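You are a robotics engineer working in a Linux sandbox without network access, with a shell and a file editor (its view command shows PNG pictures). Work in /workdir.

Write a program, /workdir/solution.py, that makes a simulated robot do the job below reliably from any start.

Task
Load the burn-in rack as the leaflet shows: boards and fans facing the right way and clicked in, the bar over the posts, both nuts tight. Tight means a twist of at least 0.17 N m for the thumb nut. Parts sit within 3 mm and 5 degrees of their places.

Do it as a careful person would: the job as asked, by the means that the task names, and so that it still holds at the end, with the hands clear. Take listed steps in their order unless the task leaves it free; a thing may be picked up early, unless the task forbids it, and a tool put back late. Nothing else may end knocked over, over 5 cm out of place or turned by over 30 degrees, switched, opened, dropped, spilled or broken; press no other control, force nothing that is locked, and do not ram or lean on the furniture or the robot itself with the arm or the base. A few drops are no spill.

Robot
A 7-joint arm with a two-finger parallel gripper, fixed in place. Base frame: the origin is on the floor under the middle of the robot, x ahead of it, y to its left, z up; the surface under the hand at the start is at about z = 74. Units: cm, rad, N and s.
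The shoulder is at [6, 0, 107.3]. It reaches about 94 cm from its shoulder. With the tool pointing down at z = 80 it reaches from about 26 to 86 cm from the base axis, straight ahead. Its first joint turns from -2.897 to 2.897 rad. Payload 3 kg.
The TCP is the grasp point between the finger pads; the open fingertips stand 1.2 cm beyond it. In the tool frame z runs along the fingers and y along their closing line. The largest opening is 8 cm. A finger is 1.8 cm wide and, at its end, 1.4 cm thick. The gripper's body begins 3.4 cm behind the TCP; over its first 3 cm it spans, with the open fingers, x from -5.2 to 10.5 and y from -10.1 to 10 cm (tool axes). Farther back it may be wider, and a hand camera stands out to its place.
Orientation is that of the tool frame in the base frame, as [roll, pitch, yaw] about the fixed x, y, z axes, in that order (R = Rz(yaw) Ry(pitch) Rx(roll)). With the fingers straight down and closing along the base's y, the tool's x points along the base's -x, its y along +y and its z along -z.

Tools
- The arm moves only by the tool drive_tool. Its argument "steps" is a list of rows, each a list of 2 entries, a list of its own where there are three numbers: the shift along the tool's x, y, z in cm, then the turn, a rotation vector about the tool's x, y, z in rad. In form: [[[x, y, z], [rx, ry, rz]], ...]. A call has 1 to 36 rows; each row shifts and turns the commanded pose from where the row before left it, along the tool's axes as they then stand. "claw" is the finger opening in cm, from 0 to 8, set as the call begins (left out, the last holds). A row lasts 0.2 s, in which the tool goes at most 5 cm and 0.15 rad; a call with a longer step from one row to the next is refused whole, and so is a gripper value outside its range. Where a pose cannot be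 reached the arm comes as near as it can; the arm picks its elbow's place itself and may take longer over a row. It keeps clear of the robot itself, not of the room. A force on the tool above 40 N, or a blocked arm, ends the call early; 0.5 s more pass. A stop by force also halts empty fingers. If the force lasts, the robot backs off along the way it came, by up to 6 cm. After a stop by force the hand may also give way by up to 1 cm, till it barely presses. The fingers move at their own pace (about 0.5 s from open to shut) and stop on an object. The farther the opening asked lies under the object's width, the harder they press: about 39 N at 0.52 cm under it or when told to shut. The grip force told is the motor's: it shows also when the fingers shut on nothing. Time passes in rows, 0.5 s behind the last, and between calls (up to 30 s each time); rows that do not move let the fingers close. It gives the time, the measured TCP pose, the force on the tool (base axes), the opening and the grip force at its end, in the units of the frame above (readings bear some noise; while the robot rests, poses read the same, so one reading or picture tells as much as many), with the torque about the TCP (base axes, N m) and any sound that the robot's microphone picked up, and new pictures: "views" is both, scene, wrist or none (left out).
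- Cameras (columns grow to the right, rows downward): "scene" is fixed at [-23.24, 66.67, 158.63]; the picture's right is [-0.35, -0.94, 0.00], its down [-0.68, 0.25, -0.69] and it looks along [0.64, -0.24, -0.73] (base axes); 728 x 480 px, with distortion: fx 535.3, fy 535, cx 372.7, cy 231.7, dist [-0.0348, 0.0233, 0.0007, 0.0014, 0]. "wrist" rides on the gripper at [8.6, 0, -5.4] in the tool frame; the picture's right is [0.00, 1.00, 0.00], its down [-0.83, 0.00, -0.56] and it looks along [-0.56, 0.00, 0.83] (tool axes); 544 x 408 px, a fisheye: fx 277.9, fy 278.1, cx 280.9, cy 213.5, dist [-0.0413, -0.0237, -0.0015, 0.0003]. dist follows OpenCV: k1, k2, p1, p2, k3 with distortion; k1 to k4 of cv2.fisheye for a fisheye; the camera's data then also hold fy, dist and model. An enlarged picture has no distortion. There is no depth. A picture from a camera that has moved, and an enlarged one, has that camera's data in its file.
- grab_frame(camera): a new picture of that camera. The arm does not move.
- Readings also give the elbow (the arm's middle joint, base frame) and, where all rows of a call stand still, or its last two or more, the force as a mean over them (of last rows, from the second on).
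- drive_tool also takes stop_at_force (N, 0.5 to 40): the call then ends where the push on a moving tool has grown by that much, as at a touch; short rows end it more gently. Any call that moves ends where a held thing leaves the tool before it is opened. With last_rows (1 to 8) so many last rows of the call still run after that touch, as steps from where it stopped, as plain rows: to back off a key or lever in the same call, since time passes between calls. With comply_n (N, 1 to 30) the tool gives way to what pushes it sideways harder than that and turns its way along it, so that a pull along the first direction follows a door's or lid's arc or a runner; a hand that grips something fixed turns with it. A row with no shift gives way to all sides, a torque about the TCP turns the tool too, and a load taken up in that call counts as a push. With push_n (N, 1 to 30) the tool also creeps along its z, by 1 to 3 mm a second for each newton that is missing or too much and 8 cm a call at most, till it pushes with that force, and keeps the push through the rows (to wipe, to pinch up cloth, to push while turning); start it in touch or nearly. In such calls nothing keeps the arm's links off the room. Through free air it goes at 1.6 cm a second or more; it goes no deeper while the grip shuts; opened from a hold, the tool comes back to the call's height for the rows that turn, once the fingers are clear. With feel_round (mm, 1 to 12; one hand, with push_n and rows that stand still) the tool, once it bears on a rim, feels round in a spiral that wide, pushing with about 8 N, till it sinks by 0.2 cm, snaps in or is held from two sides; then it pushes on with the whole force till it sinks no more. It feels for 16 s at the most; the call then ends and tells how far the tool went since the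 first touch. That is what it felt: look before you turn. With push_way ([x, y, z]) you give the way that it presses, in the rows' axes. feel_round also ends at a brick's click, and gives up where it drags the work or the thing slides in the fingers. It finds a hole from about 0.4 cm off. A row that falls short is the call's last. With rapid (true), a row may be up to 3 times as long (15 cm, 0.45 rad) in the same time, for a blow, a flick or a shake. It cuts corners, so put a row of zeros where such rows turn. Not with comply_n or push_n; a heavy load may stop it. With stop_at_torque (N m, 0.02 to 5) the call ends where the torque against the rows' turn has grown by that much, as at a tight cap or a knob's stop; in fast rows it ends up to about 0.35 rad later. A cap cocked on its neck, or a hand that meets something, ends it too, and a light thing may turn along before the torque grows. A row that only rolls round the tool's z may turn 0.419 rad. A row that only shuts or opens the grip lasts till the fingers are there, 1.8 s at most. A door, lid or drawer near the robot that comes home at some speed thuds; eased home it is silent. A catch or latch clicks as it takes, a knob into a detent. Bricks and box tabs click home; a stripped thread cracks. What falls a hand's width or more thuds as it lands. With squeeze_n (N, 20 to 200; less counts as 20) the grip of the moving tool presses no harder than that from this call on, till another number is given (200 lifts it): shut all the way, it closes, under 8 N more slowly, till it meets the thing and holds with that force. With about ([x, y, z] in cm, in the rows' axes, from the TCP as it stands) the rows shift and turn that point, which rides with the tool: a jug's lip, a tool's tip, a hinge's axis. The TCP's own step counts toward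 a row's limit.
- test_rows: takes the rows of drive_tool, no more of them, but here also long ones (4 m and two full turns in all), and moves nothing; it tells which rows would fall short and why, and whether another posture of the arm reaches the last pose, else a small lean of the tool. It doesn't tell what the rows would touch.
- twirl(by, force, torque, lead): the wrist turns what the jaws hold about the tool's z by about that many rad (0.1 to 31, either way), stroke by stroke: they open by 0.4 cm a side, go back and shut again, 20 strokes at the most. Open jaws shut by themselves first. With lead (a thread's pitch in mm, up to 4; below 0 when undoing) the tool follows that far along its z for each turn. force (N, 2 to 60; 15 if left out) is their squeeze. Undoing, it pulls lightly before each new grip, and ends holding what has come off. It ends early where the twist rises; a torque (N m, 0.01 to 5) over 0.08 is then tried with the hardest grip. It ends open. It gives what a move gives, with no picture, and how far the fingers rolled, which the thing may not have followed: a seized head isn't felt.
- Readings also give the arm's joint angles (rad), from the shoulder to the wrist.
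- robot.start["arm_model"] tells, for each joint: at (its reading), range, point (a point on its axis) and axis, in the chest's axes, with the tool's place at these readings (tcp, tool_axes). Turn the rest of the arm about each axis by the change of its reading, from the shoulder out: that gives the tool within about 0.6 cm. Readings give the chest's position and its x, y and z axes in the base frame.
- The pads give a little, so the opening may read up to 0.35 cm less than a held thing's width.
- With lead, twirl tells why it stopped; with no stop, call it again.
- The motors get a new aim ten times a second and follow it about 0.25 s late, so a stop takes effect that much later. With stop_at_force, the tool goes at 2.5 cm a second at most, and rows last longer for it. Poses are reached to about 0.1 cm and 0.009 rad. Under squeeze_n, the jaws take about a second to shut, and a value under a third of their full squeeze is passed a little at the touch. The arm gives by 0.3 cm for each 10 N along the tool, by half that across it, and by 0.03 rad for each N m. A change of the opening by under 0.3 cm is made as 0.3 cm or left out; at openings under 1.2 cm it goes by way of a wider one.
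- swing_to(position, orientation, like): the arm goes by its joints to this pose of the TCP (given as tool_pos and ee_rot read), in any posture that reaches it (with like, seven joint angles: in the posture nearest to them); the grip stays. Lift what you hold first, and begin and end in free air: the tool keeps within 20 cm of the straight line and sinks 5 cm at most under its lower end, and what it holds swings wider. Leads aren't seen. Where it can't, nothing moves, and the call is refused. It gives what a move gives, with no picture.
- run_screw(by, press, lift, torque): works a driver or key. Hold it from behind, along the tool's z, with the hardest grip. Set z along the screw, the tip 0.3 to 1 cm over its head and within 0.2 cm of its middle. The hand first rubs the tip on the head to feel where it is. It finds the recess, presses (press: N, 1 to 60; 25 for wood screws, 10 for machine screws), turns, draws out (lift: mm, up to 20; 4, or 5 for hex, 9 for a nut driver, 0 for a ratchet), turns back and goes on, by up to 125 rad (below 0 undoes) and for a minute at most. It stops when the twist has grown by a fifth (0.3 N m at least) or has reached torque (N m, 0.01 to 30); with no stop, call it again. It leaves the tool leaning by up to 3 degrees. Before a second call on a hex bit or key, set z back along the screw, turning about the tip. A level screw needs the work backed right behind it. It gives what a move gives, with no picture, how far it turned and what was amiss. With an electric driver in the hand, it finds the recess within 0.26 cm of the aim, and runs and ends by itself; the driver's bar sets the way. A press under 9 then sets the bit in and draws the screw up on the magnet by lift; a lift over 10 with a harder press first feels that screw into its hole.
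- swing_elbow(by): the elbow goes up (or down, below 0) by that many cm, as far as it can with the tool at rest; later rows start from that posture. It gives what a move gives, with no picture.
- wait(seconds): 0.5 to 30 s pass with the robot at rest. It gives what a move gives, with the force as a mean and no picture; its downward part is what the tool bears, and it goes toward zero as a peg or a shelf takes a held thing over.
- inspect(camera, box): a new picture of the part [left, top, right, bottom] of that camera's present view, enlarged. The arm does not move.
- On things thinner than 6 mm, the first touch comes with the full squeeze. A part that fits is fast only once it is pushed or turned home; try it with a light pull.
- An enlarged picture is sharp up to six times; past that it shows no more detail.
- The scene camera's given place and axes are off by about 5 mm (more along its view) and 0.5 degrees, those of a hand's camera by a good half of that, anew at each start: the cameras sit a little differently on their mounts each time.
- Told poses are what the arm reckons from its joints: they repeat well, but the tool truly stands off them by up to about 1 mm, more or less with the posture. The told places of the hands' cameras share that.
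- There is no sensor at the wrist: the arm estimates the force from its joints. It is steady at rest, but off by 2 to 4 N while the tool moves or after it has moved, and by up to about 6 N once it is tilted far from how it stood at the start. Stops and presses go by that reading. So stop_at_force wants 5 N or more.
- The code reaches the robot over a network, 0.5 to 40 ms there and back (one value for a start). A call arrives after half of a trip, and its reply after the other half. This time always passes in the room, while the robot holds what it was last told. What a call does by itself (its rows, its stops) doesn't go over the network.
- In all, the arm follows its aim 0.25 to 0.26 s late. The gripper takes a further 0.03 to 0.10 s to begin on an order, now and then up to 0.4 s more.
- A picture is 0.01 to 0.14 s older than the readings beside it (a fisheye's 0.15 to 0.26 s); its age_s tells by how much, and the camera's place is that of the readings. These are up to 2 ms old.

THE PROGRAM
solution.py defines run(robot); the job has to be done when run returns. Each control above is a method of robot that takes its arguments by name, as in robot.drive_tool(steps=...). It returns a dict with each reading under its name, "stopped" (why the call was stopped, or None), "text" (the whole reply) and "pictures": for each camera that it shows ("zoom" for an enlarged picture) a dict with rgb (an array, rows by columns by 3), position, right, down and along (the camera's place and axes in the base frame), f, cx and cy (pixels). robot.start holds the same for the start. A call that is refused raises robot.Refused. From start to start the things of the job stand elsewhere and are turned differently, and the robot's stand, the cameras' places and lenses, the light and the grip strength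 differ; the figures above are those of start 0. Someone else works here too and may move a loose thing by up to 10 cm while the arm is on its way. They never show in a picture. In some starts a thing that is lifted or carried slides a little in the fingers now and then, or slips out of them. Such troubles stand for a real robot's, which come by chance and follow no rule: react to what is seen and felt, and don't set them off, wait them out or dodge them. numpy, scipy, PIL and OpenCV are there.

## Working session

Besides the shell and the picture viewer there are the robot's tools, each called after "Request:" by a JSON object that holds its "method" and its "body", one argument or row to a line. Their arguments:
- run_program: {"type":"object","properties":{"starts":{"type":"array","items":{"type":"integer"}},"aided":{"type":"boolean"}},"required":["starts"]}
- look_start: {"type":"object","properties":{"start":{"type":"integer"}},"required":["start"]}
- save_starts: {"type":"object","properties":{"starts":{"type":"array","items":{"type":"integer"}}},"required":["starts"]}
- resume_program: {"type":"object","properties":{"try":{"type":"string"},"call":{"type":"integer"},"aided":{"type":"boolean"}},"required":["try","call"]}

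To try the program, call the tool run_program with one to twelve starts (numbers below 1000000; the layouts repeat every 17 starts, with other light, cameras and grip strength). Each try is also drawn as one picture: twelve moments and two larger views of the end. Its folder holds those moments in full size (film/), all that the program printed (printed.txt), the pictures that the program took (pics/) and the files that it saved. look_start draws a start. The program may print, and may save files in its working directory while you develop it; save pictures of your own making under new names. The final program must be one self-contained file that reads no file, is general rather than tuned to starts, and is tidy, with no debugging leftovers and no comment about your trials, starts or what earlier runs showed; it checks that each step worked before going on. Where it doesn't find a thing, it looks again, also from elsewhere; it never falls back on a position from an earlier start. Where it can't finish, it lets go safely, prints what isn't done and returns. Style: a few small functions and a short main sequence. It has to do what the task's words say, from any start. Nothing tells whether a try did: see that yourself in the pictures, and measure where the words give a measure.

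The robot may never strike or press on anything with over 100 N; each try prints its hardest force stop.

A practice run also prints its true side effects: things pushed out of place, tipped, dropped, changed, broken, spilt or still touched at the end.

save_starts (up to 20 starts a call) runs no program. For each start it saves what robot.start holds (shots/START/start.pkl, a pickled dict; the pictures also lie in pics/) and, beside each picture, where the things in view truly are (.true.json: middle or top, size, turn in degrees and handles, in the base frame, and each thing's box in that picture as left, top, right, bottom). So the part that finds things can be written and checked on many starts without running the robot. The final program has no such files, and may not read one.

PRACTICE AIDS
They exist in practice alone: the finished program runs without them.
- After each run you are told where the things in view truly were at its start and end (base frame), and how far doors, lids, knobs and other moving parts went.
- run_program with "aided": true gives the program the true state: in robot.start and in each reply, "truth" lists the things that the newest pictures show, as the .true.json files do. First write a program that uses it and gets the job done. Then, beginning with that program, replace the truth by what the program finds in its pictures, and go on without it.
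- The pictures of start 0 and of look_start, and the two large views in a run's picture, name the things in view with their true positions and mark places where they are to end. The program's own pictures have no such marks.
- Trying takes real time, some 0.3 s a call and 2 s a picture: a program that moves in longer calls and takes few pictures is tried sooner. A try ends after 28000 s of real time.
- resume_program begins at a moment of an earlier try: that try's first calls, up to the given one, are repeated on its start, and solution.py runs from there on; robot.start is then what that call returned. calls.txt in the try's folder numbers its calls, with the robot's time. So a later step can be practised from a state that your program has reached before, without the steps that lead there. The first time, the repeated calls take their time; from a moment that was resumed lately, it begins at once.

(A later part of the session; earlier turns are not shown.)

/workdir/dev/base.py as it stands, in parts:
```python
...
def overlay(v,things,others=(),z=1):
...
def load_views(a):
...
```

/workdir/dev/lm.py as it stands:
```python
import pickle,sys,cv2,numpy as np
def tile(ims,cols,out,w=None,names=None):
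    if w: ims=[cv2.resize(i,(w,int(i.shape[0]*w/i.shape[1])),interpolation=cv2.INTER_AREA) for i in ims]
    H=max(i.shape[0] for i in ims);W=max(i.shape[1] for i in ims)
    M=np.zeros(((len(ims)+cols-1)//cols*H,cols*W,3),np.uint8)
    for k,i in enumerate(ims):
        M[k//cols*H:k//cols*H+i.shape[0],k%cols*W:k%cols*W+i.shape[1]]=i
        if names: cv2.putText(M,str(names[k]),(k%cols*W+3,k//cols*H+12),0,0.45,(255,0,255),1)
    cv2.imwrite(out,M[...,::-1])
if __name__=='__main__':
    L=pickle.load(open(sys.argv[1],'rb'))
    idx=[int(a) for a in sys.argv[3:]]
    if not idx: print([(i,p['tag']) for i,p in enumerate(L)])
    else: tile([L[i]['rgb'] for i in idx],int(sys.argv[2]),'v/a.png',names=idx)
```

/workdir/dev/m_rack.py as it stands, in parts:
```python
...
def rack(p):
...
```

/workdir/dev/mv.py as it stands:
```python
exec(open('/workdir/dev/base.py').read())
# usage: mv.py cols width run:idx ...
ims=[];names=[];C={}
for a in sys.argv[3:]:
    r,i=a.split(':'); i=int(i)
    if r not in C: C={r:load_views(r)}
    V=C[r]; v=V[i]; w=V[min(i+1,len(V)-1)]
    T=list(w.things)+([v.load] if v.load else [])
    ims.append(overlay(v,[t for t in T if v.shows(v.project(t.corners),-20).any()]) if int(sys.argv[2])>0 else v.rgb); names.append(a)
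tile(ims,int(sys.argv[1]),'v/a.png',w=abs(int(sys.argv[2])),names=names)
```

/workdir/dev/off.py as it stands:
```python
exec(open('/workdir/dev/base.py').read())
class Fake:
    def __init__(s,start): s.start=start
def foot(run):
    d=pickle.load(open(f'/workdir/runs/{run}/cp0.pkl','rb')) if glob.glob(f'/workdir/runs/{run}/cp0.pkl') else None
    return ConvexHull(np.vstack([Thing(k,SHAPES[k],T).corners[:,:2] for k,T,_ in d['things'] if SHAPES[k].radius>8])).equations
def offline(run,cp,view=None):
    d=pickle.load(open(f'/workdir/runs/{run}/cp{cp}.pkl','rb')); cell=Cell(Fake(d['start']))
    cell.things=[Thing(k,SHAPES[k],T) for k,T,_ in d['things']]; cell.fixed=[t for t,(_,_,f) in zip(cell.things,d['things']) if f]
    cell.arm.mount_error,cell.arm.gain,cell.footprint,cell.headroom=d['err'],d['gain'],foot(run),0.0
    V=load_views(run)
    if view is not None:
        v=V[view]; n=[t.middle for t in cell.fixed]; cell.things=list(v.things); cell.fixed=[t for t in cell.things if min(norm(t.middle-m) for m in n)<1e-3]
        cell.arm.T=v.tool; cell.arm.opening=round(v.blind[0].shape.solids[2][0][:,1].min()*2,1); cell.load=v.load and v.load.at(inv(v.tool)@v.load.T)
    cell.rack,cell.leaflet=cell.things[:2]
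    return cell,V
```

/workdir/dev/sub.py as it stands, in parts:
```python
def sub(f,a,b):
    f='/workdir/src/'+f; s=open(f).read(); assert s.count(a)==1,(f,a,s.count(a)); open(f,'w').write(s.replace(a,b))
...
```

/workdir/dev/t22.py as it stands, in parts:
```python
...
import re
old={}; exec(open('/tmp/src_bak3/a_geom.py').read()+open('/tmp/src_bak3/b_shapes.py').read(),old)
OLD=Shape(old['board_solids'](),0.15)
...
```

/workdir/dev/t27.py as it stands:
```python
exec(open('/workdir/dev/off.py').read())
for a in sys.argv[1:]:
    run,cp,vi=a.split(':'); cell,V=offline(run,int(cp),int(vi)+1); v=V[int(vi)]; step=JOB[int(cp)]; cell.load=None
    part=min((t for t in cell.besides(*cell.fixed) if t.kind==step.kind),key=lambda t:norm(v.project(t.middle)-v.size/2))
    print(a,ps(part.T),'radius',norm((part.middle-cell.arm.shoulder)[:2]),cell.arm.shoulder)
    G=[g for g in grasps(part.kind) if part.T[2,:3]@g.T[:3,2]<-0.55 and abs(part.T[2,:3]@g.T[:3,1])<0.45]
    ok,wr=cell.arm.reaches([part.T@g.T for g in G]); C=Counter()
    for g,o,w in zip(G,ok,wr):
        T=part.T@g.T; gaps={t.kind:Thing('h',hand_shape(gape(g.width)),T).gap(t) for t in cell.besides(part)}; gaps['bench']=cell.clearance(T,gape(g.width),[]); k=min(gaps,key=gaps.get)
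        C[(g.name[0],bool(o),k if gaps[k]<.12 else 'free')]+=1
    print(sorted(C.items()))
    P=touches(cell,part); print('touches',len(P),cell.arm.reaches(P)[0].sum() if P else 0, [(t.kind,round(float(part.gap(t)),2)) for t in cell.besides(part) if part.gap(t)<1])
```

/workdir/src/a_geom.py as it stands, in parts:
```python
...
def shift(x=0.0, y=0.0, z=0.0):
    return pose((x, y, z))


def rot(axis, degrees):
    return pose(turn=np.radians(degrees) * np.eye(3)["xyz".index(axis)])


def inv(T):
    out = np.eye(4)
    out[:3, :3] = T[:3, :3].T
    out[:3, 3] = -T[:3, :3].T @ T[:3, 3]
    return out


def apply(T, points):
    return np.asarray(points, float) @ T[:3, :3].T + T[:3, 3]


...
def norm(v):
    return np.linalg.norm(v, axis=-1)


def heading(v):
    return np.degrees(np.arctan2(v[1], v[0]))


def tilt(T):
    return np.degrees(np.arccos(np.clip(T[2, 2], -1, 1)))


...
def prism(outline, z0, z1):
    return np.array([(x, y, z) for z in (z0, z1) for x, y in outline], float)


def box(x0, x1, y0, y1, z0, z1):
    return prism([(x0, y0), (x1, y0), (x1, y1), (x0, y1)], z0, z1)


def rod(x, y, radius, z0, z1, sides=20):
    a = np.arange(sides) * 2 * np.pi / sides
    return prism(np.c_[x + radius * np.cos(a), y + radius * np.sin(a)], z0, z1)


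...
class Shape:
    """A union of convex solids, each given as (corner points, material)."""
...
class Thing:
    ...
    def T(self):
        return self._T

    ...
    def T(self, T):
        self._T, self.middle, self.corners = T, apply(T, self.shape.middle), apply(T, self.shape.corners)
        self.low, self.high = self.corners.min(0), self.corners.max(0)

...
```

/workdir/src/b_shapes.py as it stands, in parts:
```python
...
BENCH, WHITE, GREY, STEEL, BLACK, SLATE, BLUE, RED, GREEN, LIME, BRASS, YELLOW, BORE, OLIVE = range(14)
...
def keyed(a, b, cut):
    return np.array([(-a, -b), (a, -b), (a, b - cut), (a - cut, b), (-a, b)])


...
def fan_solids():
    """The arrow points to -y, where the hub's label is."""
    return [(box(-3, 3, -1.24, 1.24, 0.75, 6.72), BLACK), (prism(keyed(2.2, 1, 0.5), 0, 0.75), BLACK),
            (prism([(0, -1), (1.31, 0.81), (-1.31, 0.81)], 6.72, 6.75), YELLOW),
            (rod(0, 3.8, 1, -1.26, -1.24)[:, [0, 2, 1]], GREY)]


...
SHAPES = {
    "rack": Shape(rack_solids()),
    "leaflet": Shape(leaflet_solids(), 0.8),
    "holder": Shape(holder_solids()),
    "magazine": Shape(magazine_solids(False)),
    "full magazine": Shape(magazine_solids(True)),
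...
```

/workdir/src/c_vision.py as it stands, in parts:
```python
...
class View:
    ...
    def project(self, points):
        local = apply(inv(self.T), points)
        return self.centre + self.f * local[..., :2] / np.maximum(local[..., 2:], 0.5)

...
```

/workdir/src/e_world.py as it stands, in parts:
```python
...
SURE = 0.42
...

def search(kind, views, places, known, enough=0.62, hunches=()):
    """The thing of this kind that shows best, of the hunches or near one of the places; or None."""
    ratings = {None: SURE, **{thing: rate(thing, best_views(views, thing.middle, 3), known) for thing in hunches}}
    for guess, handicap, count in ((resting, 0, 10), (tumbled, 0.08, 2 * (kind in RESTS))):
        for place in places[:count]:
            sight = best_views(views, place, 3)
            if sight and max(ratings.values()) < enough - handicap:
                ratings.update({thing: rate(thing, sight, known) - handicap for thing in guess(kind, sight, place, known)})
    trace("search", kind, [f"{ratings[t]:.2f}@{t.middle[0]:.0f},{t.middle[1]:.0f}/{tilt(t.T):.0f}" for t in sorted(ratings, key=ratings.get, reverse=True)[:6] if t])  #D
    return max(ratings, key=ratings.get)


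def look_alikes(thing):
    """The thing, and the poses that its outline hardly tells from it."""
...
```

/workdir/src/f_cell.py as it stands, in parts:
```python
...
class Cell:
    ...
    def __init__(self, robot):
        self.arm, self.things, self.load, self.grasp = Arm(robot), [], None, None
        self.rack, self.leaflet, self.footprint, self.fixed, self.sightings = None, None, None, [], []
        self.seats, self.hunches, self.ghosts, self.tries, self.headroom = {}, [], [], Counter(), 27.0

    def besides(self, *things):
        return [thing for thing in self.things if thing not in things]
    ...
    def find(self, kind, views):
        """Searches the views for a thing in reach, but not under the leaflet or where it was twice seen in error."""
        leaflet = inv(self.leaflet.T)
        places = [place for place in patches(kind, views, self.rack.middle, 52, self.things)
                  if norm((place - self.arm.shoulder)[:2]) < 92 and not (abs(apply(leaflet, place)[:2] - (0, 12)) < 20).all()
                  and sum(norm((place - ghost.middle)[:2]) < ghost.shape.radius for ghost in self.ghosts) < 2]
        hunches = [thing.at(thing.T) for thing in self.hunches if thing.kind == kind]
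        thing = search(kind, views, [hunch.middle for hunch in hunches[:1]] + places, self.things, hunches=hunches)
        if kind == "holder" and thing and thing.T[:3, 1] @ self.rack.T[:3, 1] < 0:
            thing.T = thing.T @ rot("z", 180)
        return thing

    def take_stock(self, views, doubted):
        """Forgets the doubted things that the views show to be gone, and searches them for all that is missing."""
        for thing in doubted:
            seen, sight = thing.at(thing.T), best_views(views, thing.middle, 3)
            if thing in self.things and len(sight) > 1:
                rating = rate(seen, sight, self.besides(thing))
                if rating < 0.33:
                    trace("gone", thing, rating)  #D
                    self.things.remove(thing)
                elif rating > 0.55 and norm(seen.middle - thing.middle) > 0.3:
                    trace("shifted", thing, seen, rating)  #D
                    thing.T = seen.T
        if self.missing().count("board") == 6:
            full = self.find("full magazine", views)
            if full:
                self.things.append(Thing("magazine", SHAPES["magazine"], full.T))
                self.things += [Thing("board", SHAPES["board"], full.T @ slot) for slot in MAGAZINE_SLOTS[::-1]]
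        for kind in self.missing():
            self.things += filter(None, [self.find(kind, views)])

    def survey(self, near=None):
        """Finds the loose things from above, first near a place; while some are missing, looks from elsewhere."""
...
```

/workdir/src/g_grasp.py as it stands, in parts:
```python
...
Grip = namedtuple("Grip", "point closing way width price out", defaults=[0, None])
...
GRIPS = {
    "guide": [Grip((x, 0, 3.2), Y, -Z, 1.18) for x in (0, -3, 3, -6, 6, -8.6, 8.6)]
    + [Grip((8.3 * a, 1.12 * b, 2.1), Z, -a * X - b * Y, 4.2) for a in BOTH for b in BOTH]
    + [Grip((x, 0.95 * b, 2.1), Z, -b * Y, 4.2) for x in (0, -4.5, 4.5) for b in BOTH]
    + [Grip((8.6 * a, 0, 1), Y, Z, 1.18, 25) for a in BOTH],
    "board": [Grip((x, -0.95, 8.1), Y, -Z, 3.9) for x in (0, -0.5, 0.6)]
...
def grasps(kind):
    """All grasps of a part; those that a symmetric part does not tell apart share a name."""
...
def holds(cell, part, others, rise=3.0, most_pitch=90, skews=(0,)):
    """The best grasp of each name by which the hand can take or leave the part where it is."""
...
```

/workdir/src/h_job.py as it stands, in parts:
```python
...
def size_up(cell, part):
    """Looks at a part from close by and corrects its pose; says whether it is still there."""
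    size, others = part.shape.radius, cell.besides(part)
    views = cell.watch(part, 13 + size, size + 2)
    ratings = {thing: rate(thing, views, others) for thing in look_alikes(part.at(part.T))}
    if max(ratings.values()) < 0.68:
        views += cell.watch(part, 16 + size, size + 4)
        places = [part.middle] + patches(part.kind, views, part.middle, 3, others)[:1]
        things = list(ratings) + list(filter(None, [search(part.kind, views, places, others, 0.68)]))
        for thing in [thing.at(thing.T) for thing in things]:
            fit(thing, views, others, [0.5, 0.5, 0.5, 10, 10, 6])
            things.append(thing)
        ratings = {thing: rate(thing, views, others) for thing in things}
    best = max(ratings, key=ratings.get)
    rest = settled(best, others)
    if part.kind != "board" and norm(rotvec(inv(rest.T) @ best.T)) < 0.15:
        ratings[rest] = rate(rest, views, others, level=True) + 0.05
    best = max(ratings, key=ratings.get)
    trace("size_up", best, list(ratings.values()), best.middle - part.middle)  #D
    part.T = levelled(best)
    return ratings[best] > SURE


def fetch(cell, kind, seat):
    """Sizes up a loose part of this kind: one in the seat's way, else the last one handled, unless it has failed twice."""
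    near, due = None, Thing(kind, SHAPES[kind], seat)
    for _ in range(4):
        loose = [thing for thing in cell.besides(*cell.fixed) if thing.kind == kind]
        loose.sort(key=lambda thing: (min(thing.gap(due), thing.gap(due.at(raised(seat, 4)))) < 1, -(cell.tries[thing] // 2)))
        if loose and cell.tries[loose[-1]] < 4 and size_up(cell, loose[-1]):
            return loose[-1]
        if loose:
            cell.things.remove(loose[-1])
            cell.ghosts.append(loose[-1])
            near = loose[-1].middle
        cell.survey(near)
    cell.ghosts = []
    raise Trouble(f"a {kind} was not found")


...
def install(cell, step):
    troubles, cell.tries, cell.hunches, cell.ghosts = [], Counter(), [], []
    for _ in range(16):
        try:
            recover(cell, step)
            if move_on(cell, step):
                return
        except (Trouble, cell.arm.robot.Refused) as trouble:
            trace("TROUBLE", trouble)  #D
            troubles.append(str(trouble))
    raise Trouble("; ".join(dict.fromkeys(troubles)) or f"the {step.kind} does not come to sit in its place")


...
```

```bash
cd /workdir; cat > dev/t30.py <<'E'
exec(open('/workdir/dev/base.py').read())
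import re,os
# replays of size_up: t30 kind variant run...
def grille(variant):
    S=fan_solids(); face=shift(z=3.74)@rot('x',90); extra=[]
    for side in (face,face@rot('x',180)):
        if 'R' in variant: extra+=[(apply(side,rod(0,0,r,1.24,1.25+0.002*i,24)),(SLATE,BLACK,SLATE)[i]) for i,r in enumerate((2.73,2.17,1.6))]
        if 'O' in variant: extra+=[(apply(side,rod(0,0,2.75,1.24,1.25,24)),SLATE)]
        if 'S' in variant: extra+=[(apply(side@rot('z',a),box(1.1,3.55,-.04,.04,1.24,1.3)),STEEL) for a in (45,135,225,315)]
    SHAPES['fan']=Shape(S+extra,0.15); print(len(SHAPES['fan'].planes),len(SHAPES['fan'].points))
class C:
    def besides(s,*t): return [x for x in s.things if x not in t]
    def watch(s,*a):
        s.sure=SURE; out,s.V=s.V[:2],s.V[2:]; return out
def cases(kind,runs):
    for run in runs:
        V=None
        for l in open(f'/workdir/runs/{run}/log.txt'):
            m=re.match(rf'\d+s c\d+ v(\d+) size_up {kind}<\[(.*?)\] yaw (\S+) tilt (\S+)> \[(.*?)\]',l)
            if m:
                V=V or load_views(run); n=int(m[1]); mid=np.array(m[2].split(),float); R=np.array(m[5].split(),float)
                same=lambda a,b: len(a.things)==len(b.things) and all(np.allclose(x.T,y.T) for x,y in zip(a.things,b.things))
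                idx=[n-2,n-1]
                aim=lambda v,p: norm(v.project(p)/v.size-.5)<.2
                part=min((t for t in V[n-1].things if t.kind==kind),key=lambda t:norm(t.middle-mid))
                if all(same(V[k],V[n-1]) and aim(V[k],part.middle) and V[k].load is None for k in (n-4,n-3)) and len(R)>len(look_alikes(part))+1: idx=[n-4,n-3]+idx
                yield run,idx,V,part,mid,float(m[3]),float(m[4]),R
if __name__=='__main__':
    kind,variant=sys.argv[1:3]
    if kind=='fan': grille(variant)
    log=[]; trace=lambda *a: log.append(a); ims=[]
    for run,idx,V,part,mid,yaw,tl,R in cases(kind,sys.argv[3:]):
        if R.max()<0.2: continue
        c=C(); c.things=V[idx[-1]].things; c.V=[V[i] for i in idx]; t0=time.time(); ok=size_up(c,part); r=np.array(log[-1][2])
        print(run,idx[0],len(idx),f'tilt {tl:.0f}->{tilt(part.T):.0f} dyaw {(heading(part.T[:3,0])-yaw+180)%360-180:.0f} d',part.middle-mid,'old',np.sort(R)[::-1][:3],'new',r[:5],f'{r.max():.2f} {time.time()-t0:.0f}s',flush=True)
        ims.append(overlay(V[idx[-1]],[part],c.besides(part)))
    tile(ims[:12],4,f'v/a{variant}.png',w=400)
E
(python3 dev/t30.py fan RS 032_start66 032_start61 > /tmp/o1.txt &  python3 dev/t30.py fan S 032_start66 032_start61 > /tmp/o2.txt; wait); cat /tmp/o1.txt /tmp/o2.txt
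```

```text
244 2728
032_start66 164 2 tilt 98->99 dyaw 0 d [ 0.01 -0.    0.01] old [0.86 0.71 0.64] new [0.82 0.74 0.66 0.69 0.69] 0.82 6s
032_start66 186 4 tilt 82->101 dyaw 91 d [-0.27 -0.21  0.86] old [0.39 0.39 0.37] new [0.38 0.21 0.29 0.3  0.23] 0.38 124s
032_start66 219 4 tilt 2->0 dyaw -0 d [-0.   -0.01 -0.19] old [0.54 0.52 0.44] new [0.58 0.41 0.67 0.16 0.63] 0.67 160s
032_start61 93 4 tilt 0->0 dyaw 0 d [0.01 0.01 0.01] old [0.72 0.69 0.69] new [0.69 0.55 0.73] 0.73 2s
032_start61 105 4 tilt 0->0 dyaw 0 d [ 0.05  0.02 -0.05] old [0.68 0.63 0.63] new [0.63 0.47 0.63 0.63 0.46] 0.68 29s
032_start61 111 4 tilt 0->0 dyaw -0 d [0.01 0.   0.01] old [0.81 0.76 0.76] new [0.72 0.11 0.76 0.76 0.66] 0.82 20s
88 1432
032_start66 164 2 tilt 98->98 dyaw 0 d [0.   0.   0.01] old [0.86 0.71 0.64] new [0.86 0.75 0.65 0.67 0.69] 0.86 5s
032_start66 186 4 tilt 82->101 dyaw 91 d [-0.27 -0.22  0.87] old [0.39 0.39 0.37] new [0.41 0.17 0.27 0.3  0.39] 0.41 74s
032_start66 219 4 tilt 2->0 dyaw -0 d [-0.01 -0.01 -0.18] old [0.54 0.52 0.44] new [0.55 0.45 0.68 0.63 0.35] 0.68 108s
032_start61 93 4 tilt 0->0 dyaw 0 d [ 0.01  0.01 -0.  ] old [0.72 0.69 0.69] new [0.67 0.53 0.67 0.67 0.53] 0.73 34s
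032_start61 105 4 tilt 0->0 dyaw 0 d [ 0.01  0.01 -0.02] old [0.68 0.63 0.63] new [0.59 0.45 0.59 0.59 0.45] 0.68 44s
032_start61 111 4 tilt 0->0 dyaw -0 d [ 0.04  0.01 -0.05] old [0.81 0.76 0.76] new [0.7  0.03 0.73 0.75 0.64] 0.80 23s
```

View /workdir/v/aRS.png

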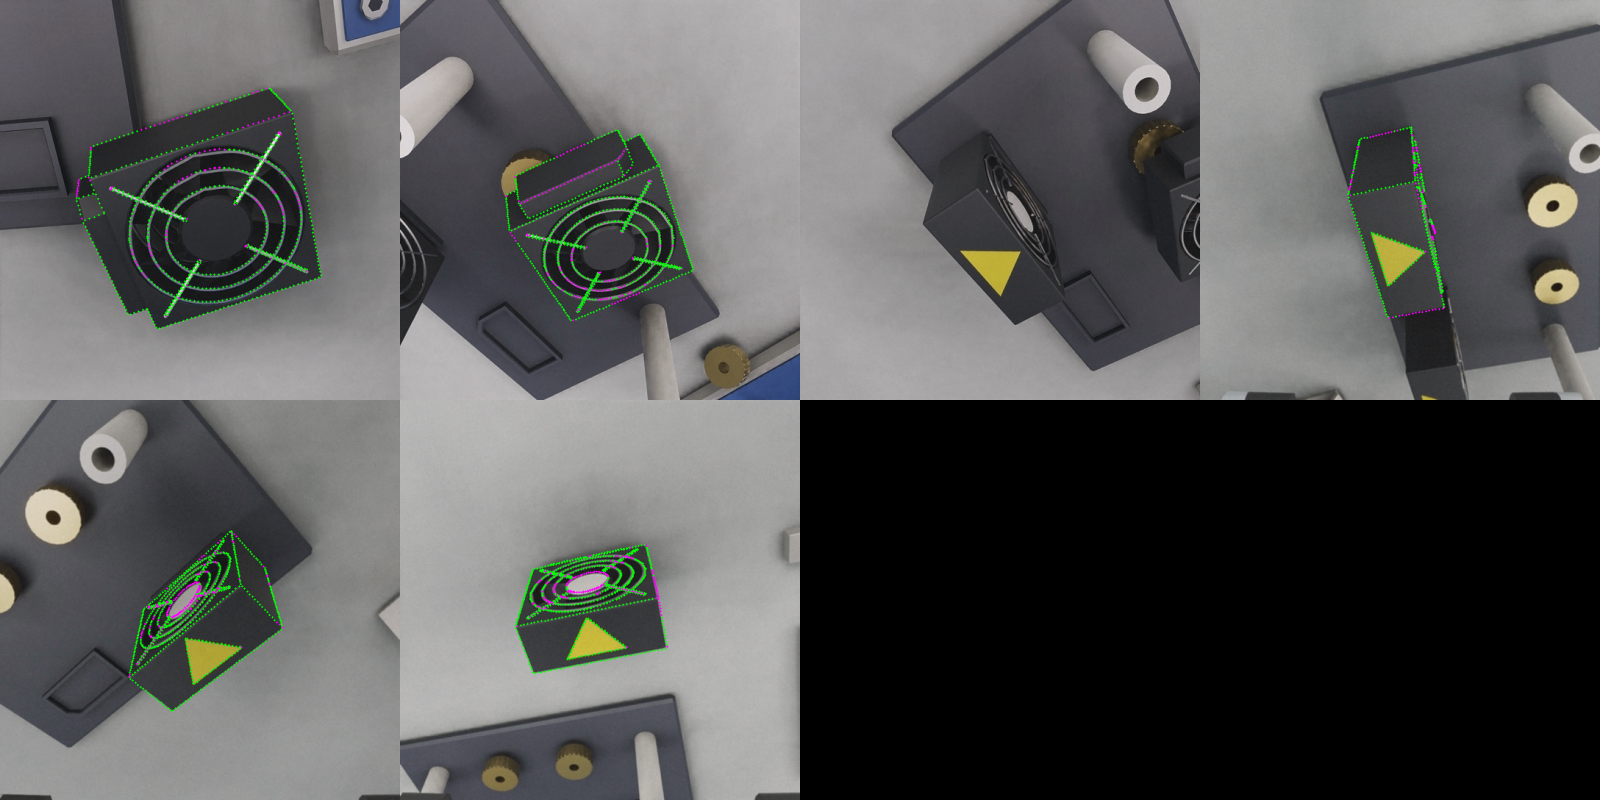

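```bash
cd /workdir; cat dev/sub.py; cat > /tmp/e.py <<'E'
exec(open('/workdir/dev/sub.py').read())
sub('b_shapes.py','''    """The arrow points to -y, where the hub's label is."""
    return [(box(-3, 3, -1.24, 1.24, 0.75, 6.72), BLACK), (prism(keyed(2.2, 1, 0.5), 0, 0.75), BLACK),
            (prism([(0, -1), (1.31, 0.81), (-1.31, 0.81)], 6.72, 6.75), YELLOW),
            (rod(0, 3.8, 1, -1.26, -1.24)[:, [0, 2, 1]], GREY)]
''','''    """The arrow points to -y, where the hub's label is. Of the grilles there are the spokes."""
    spokes = [(apply(shift(z=3.74) @ rot("y", angle), box(1.1, 3.55, -1.29, 1.29, -0.04, 0.04)), STEEL)
              for angle in range(45, 360, 90)]
    return spokes + [(box(-3, 3, -1.24, 1.24, 0.75, 6.72), BLACK), (prism(keyed(2.2, 1, 0.5), 0, 0.75), BLACK),
                     (prism([(0, -1), (1.31, 0.81), (-1.31, 0.81)], 6.72, 6.75), YELLOW),
                     (rod(0, 3.8, 1, -1.26, -1.24)[:, [0, 2, 1]], GREY)]
''')
sub('e_world.py','''def search(kind, views, places, known, enough=0.62, hunches=()):
    """The thing of this kind that shows best, of the hunches or near one of the places; or None."""
    ratings = {None: SURE,''','''def search(kind, views, places, known, least=SURE, enough=0.62, hunches=()):
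    """The thing of this kind that shows best, of the hunches or near one of the places; or None."""
    ratings = {None: least,''')
sub('f_cell.py','''Counter(), 27.0
''','''Counter(), 27.0
        self.sure = SURE
''')
sub('f_cell.py','''self.things, hunches=hunches)''','''self.things, self.sure, hunches=hunches)''')
sub('f_cell.py','''if rating < 0.33:''','''if rating < self.sure - 0.09:''')
sub('h_job.py','''places, others, 0.68)]))''','''places, others, cell.sure, 0.68)]))''')
sub('h_job.py','''return ratings[best] > SURE''','''return ratings[best] > cell.sure''')
sub('h_job.py','''        cell.survey(near)
    cell.ghosts = []''','''        cell.survey(near)
        cell.sure = max(cell.sure - 0.06, 0.24)
    cell.ghosts = []''')
sub('h_job.py','''    troubles, cell.tries, cell.hunches, cell.ghosts = [], Counter(), [], []''','''    troubles, cell.tries, cell.hunches, cell.ghosts, cell.sure = [], Counter(), [], [], SURE''')
E
python3 /tmp/e.py; cat runs/03[012]*/log.txt runs/02[6-9]*/log.txt | grep size_up | python3 -c "
import sys,re
for l in sys.stdin:
    m=re.search(r'size_up (\w+)<.*?tilt (\S+)> \[(.*?)\]',l); r=max(map(float,m[3].split()))
    if 0.1<r<0.5: print(m[1],m[2],r,end='; ')
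"; echo; python3 dev/t27.py 032_start51:10:219; python3 dev/mv.py 3 500 032_start51:218 032_start51:219 032_start67:200
```

```text
def sub(f,a,b):
    f='/workdir/src/'+f; s=open(f).read(); assert s.count(a)==1,(f,a,s.count(a)); open(f,'w').write(s.replace(a,b))
def cut(f,a,b,new):
    f='/workdir/src/'+f; s=open(f).read(); i=s.index(a); j=s.index(b,i+1) if b else len(s); open(f,'w').write(s[:i]+new+s[j:])

032_start51:10:219 [49.21 48.22 85.68] yaw 133.4 tilt 147.7 radius 64.93088058262278 [  5.98   0.01 107.32]
[((0, False, 'free'), 8), ((0, True, 'board'), 36), ((0, True, 'free'), 60), ((1, False, 'free'), 15), ((1, False, 'guide'), 1), ((1, True, 'board'), 10), ((1, True, 'free'), 40), ((2, False, 'fan'), 6), ((2, False, 'free'), 18), ((2, False, 'guide'), 5), ((2, False, 'rack'), 1), ((2, True, 'fan'), 4), ((2, True, 'free'), 26)]
touches 17 13 [('guide', 0.28), ('board', -0.04), ('board', -0.08), ('board', 0.91)]Traceback (most recent call last):
  File "<string>", line 4, in <module>
    m=re.search(r'size_up (\w+)<.*?tilt (\S+)> \[(.*?)\]',l); r=max(map(float,m[3].split()))
                                                                              ~^^^
TypeError: 'NoneType' object is not subscriptable
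```

View /workdir/v/a.png

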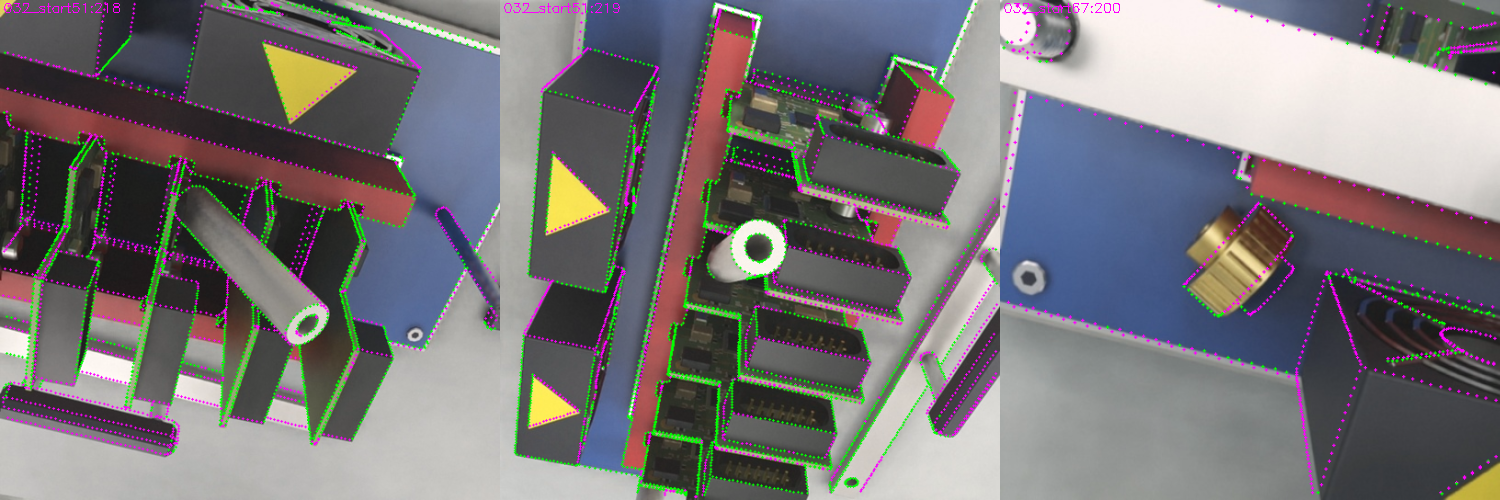

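```bash
cd /workdir; cat runs/03[012]*/log.txt runs/02[6-9]*/log.txt | grep " size_up " | python3 -c "
import sys,re
for l in sys.stdin:
    m=re.search(r'size_up (\w+)<.*?tilt (\S+)> \[(.*?)\]',l)
    if not m: continue
    r=max(map(float,m[3].split()))
    if 0.1<r<0.5: print(m[1],m[2],r,end='; ')
"; echo; grep -E "v21[6-9]|v22[0-4]" runs/032_start51/log.txt | grep -v joints | cut -c1-220 | head -14; grep -E "v19[6-9]|v20[0-6]" runs/032_start67/log.txt | grep -v joints | cut -c1-220 | head -14;  python3 dev/t27.py 032_start51:10:220 032_start67:14:202
```

```text
board 86.0 0.49; board 86.6 0.49; board 85.9 0.49; board 83.0 0.49; board 82.8 0.39; board 83.0 0.49; board 83.1 0.37; board 93.3 0.23; board 85.7 0.36; fan 90.0 0.23; fan 90.0 0.12; fan 90.0 0.31; fan 72.0 0.33; fan 71.9 0.34; fan 71.9 0.42; board 85.7 0.48; sleeve 90.0 0.2; fan 82.0 0.39; nut 0.5 0.39; nut 0.7 0.46; nut 68.0 0.2; 
4781s c1163 v216 sits sleeve [0.97] [ 0.04 -0.01  0.01] [ 0.11 -0.16 -0.02]
4781s c1163 v216 ===== sleeve 11
4785s c1165 v216   * swing_elbow {'by': 20} 2621.50 [47.18 50.05 91.95] [0.00 0.50 -0.10] 2.34 out of reach, approached as far as the arm can: row 1
4788s c1169 v217   * swing_elbow {'by': 20} 2630.20 [47.54 48.80 91.96] [-0.50 0.40 0.40] 2.34 out of reach, approached as far as the arm can: row 1
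4794s c1173 v218   * swing_elbow {'by': 20} 2635.30 [48.09 50.03 94.54] [-1.80 2.10 0.60] 2.34 out of reach, approached as far as the arm can: row 1
4921s c1179 v220 search sleeve [0.63@48,50/148 0.62@48,50/32 0.62@48,50/32 0.61@48,50/32 0.61@48,50/32 0.61@48,50/32]
4936s c1179 v220 size_up sleeve<[47.94 49.56 82.76] yaw 42.0 tilt 147.7> [0.67 0.69 0.69 0.67] [0.01 0.02 0.02]
4962s c1179 v220 TROUBLE the hand finds no way to take a sleeve
5122s c1191 v224 search sleeve [0.59@48,50/32 0.59@48,50/148 0.59@48,50/148 0.58@48,50/32 0.58@48,50/32 0.58@48,50/32]
5130s c1191 v224 size_up sleeve<[47.94 49.55 82.76] yaw 146.7 tilt 32.3> [0.64 0.64 0.64 0.64] [-0.   -0.01 -0.  ]
5144s c1191 v224 TROUBLE the hand finds no way to take a sleeve
3192s c1190 v196   * swing_elbow {'by': 20} 2698.40 [62.88 41.75 97.07] [-1.30 1.30 0.10] 7.99 out of reach, approached as far as the arm can: row 1
3409s c1196 v198 search nut [0.57@55,49/95 0.53@55,49/94 0.52@55,48/89 0.44@55,49/95 0.44@55,48/47]
3409s c1196 v198 surveyed [nut<[54.68 48.76 76.6 ] yaw 17.2 tilt 95.1>] missing []
3420s c1201 v199   * swing_elbow {'by': 20} 2756.00 [56.90 49.90 91.81] [-1.20 1.20 0.40] 7.99 out of reach, approached as far as the arm can: row 1
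3658s c1210 v202 search nut [0.57@55,48/90 0.53@55,48/90 0.49@55,48/90 0.48@55,48/90 0.46@55,48/90 0.45@55,48/90]
3678s c1210 v202 size_up nut<[54.78 48.28 76.56] yaw -164.1 tilt 90.0> [0.38 0.51 0.35 0.49 0.57] [ 0.1  -0.48 -0.05]
3788s c1210 v202 drag <[55.35 48.72 79.61] r[  -0. -145.   -0.]> [  9.22 -16.28  -0.  ]
3800s c1217 v202   * drive_tool {'stop_at_force': 5} 2831.00 [55.40 48.73 79.09] [-0.60 0.80 1.80] 0.00 stopped in row 16: the force on the tool changed by as much as was asked; the commanded pose now lies on the row's l
3809s c1223 v202   * swing_elbow {'by': 20} 2855.80 [58.19 32.09 96.98] [0.10 1.40 0.00] 7.97 out of reach, approached as far as the arm can: row 1
3864s c1231 v205 search nut [0.58@55,48/89 0.46@55,49/47 0.46@55,49/3 0.41@54,49/178 -0.37@64,32/33]
3864s c1231 v205 surveyed [nut<[54.81 48.25 76.5 ] yaw -164.9 tilt 88.9>] missing []
032_start51:10:220 [49.21 48.22 85.68] yaw 133.4 tilt 147.7 radius 64.93088058262278 [  5.98   0.01 107.32]
[((0, False, 'free'), 8), ((0, True, 'board'), 36), ((0, True, 'free'), 60), ((1, False, 'free'), 15), ((1, False, 'guide'), 1), ((1, True, 'board'), 10), ((1, True, 'free'), 40), ((2, False, 'fan'), 6), ((2, False, 'free'), 18), ((2, False, 'guide'), 5), ((2, False, 'rack'), 1), ((2, True, 'fan'), 4), ((2, True, 'free'), 26)]
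touches 17 13 [('guide', 0.28), ('board', -0.04), ('board', -0.08), ('board', 0.91)]Traceback (most recent call last):
  File "/workdir/dev/t27.py", line 4, in <module>
    part=min((t for t in cell.besides(*cell.fixed) if t.kind==step.kind),key=lambda t:norm(v.project(t.middle)-v.size/2))
ValueError: min() iterable argument is empty
```

```bash
cd /workdir; sed -i "s/gaps={t.kind:Thing/gaps={t.kind+str(i):Thing/; s/.gap(t) for t in cell.besides(part)}/.gap(t) for i,t in enumerate(cell.besides(part))}/" dev/t27.py; python3 dev/t27.py 032_start51:10:220; cat > dev/t31.py <<'E'
exec(open('/workdir/dev/off.py').read())
cell,V=offline('032_start51',11,220); cell.load=None; v=V[220]
part=min((t for t in cell.besides(*cell.fixed) if t.kind=='sleeve'),key=lambda t:norm(t.middle-(48,49.5,82.7)))
print(apply(inv(cell.rack.T),apply(part.T,[(0,0,0),(0,0,6.9)])))
base=list(GRIPS['sleeve'])
for g in [Grip((0,0,7.3),Y,-Z,1.4),Grip((0.5,0,6.3),Y,-Z,1.4),Grip((0.6,0,7.0),Y,-Z,1.4),Grip((0.5,0,7.2),Y,-X-Z,1.4),Grip((0.85,0,6.6),Y,-X,1.4)]:
    GRIPS['sleeve']=base+[g]; grasps.cache_clear()
    H=holds(cell,part,cell.besides(part)); print(g.point,len(grasps('sleeve')),{k:round(h.cost) for k,h in H.items()})
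E
python3 dev/t31.py
```

```text
032_start51:10:220 [49.21 48.22 85.68] yaw 133.4 tilt 147.7 radius 64.93088058262278 [  5.98   0.01 107.32]
[((0, False, 'board13'), 8), ((0, True, 'board13'), 76), ((0, True, 'board14'), 20), ((1, False, 'board10'), 3), ((1, False, 'board13'), 10), ((1, False, 'board9'), 1), ((1, False, 'fan15'), 2), ((1, True, 'board13'), 42), ((1, True, 'board14'), 8), ((2, False, 'board10'), 1), ((2, False, 'board11'), 4), ((2, False, 'board12'), 8), ((2, False, 'board13'), 3), ((2, False, 'board9'), 7), ((2, False, 'fan15'), 7), ((2, True, 'board10'), 2), ((2, True, 'board11'), 7), ((2, True, 'board12'), 14), ((2, True, 'board13'), 7)]
touches 17 13 [('guide', 0.28), ('board', -0.04), ('board', -0.08), ('board', 0.91)]
[[ 5.82  1.59 11.68]
 [ 2.13  1.69  5.85]]
(0, 0, 7.3) 2592 {}
(0.5, 0, 6.3) 2592 {}
(0.6, 0, 7.0) 2592 {}
(0.5, 0, 7.2) 2592 {}
(0.85, 0, 6.6) 2592 {}
```

```bash
cd /workdir; python3 dev/t25.py 031_start34:11 031_start35:11 031_start36:11 031_start39:10 031_start42:11 031_start43:10 031_start34:14 031_start35:13 031_start36:14 031_start39:13 031_start42:14 031_start43:13 | cut -c1-150
```

```text
031_start34:11 sleeve True True 57 1.5s 4 4 2 2 2 2 2 2 2 2 2 2 2 2 2 3 5 9 12
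031_start35:11 sleeve True True 54 1.5s 4 2 2 2 2 2 2 2 2 2 2 3 3 5 6 6 11 12
031_start36:11 sleeve True True 55 1.6s 4 4 2 2 2 2 2 2 2 2 2 2 4 6 6 6 8 12 12
031_start39:10 sleeve True True 71 1.7s 4 4 4 4 3 3 3 3 3 2 2 2 2 2 2 2 2 2 2 3 3 6 10 12
031_start42:11 sleeve True True 52 1.4s 4 4 4 4 4 4 2 2 2 2 2 2 2 2 3 6 11 12
031_start43:10 sleeve True True 68 1.3s 4 4 4 2 2 2 2 2 2 2 3 3 3 3 3 3 3 3 3 4 6 10 12
031_start34:14 nut True True 43 1.3s 2 2 2 2 2 2 3 5 7 10 11 11 12 12 12
031_start35:13 nut True True 78 2.1s 2 2 2 2 2 2 2 2 2 3 5 5 5 7 7 7 6 6 6 7 7 7 10 11 11 12
031_start36:14 nut True True 47 1.3s 2 2 2 2 2 2 2 3 3 4 7 10 11 12 12 12
031_start39:13 nut True True 64 1.7s 3 3 2 2 2 2 2 2 6 8 8 8 8 8 8 8 8 11 11 12 12 12
031_start42:14 nut False True 53 1.8s 2 2 2 2 2 2 2 2 2 2 2 2 2 2 2 2 2 2
031_start43:13 nut True True 95 2.2s 2 2 2 2 2 2 2 3 4 3 3 3 3 3 3 2 2 2 2 2 4 8 8 8 8 9 10 11 11 11 12 12
```

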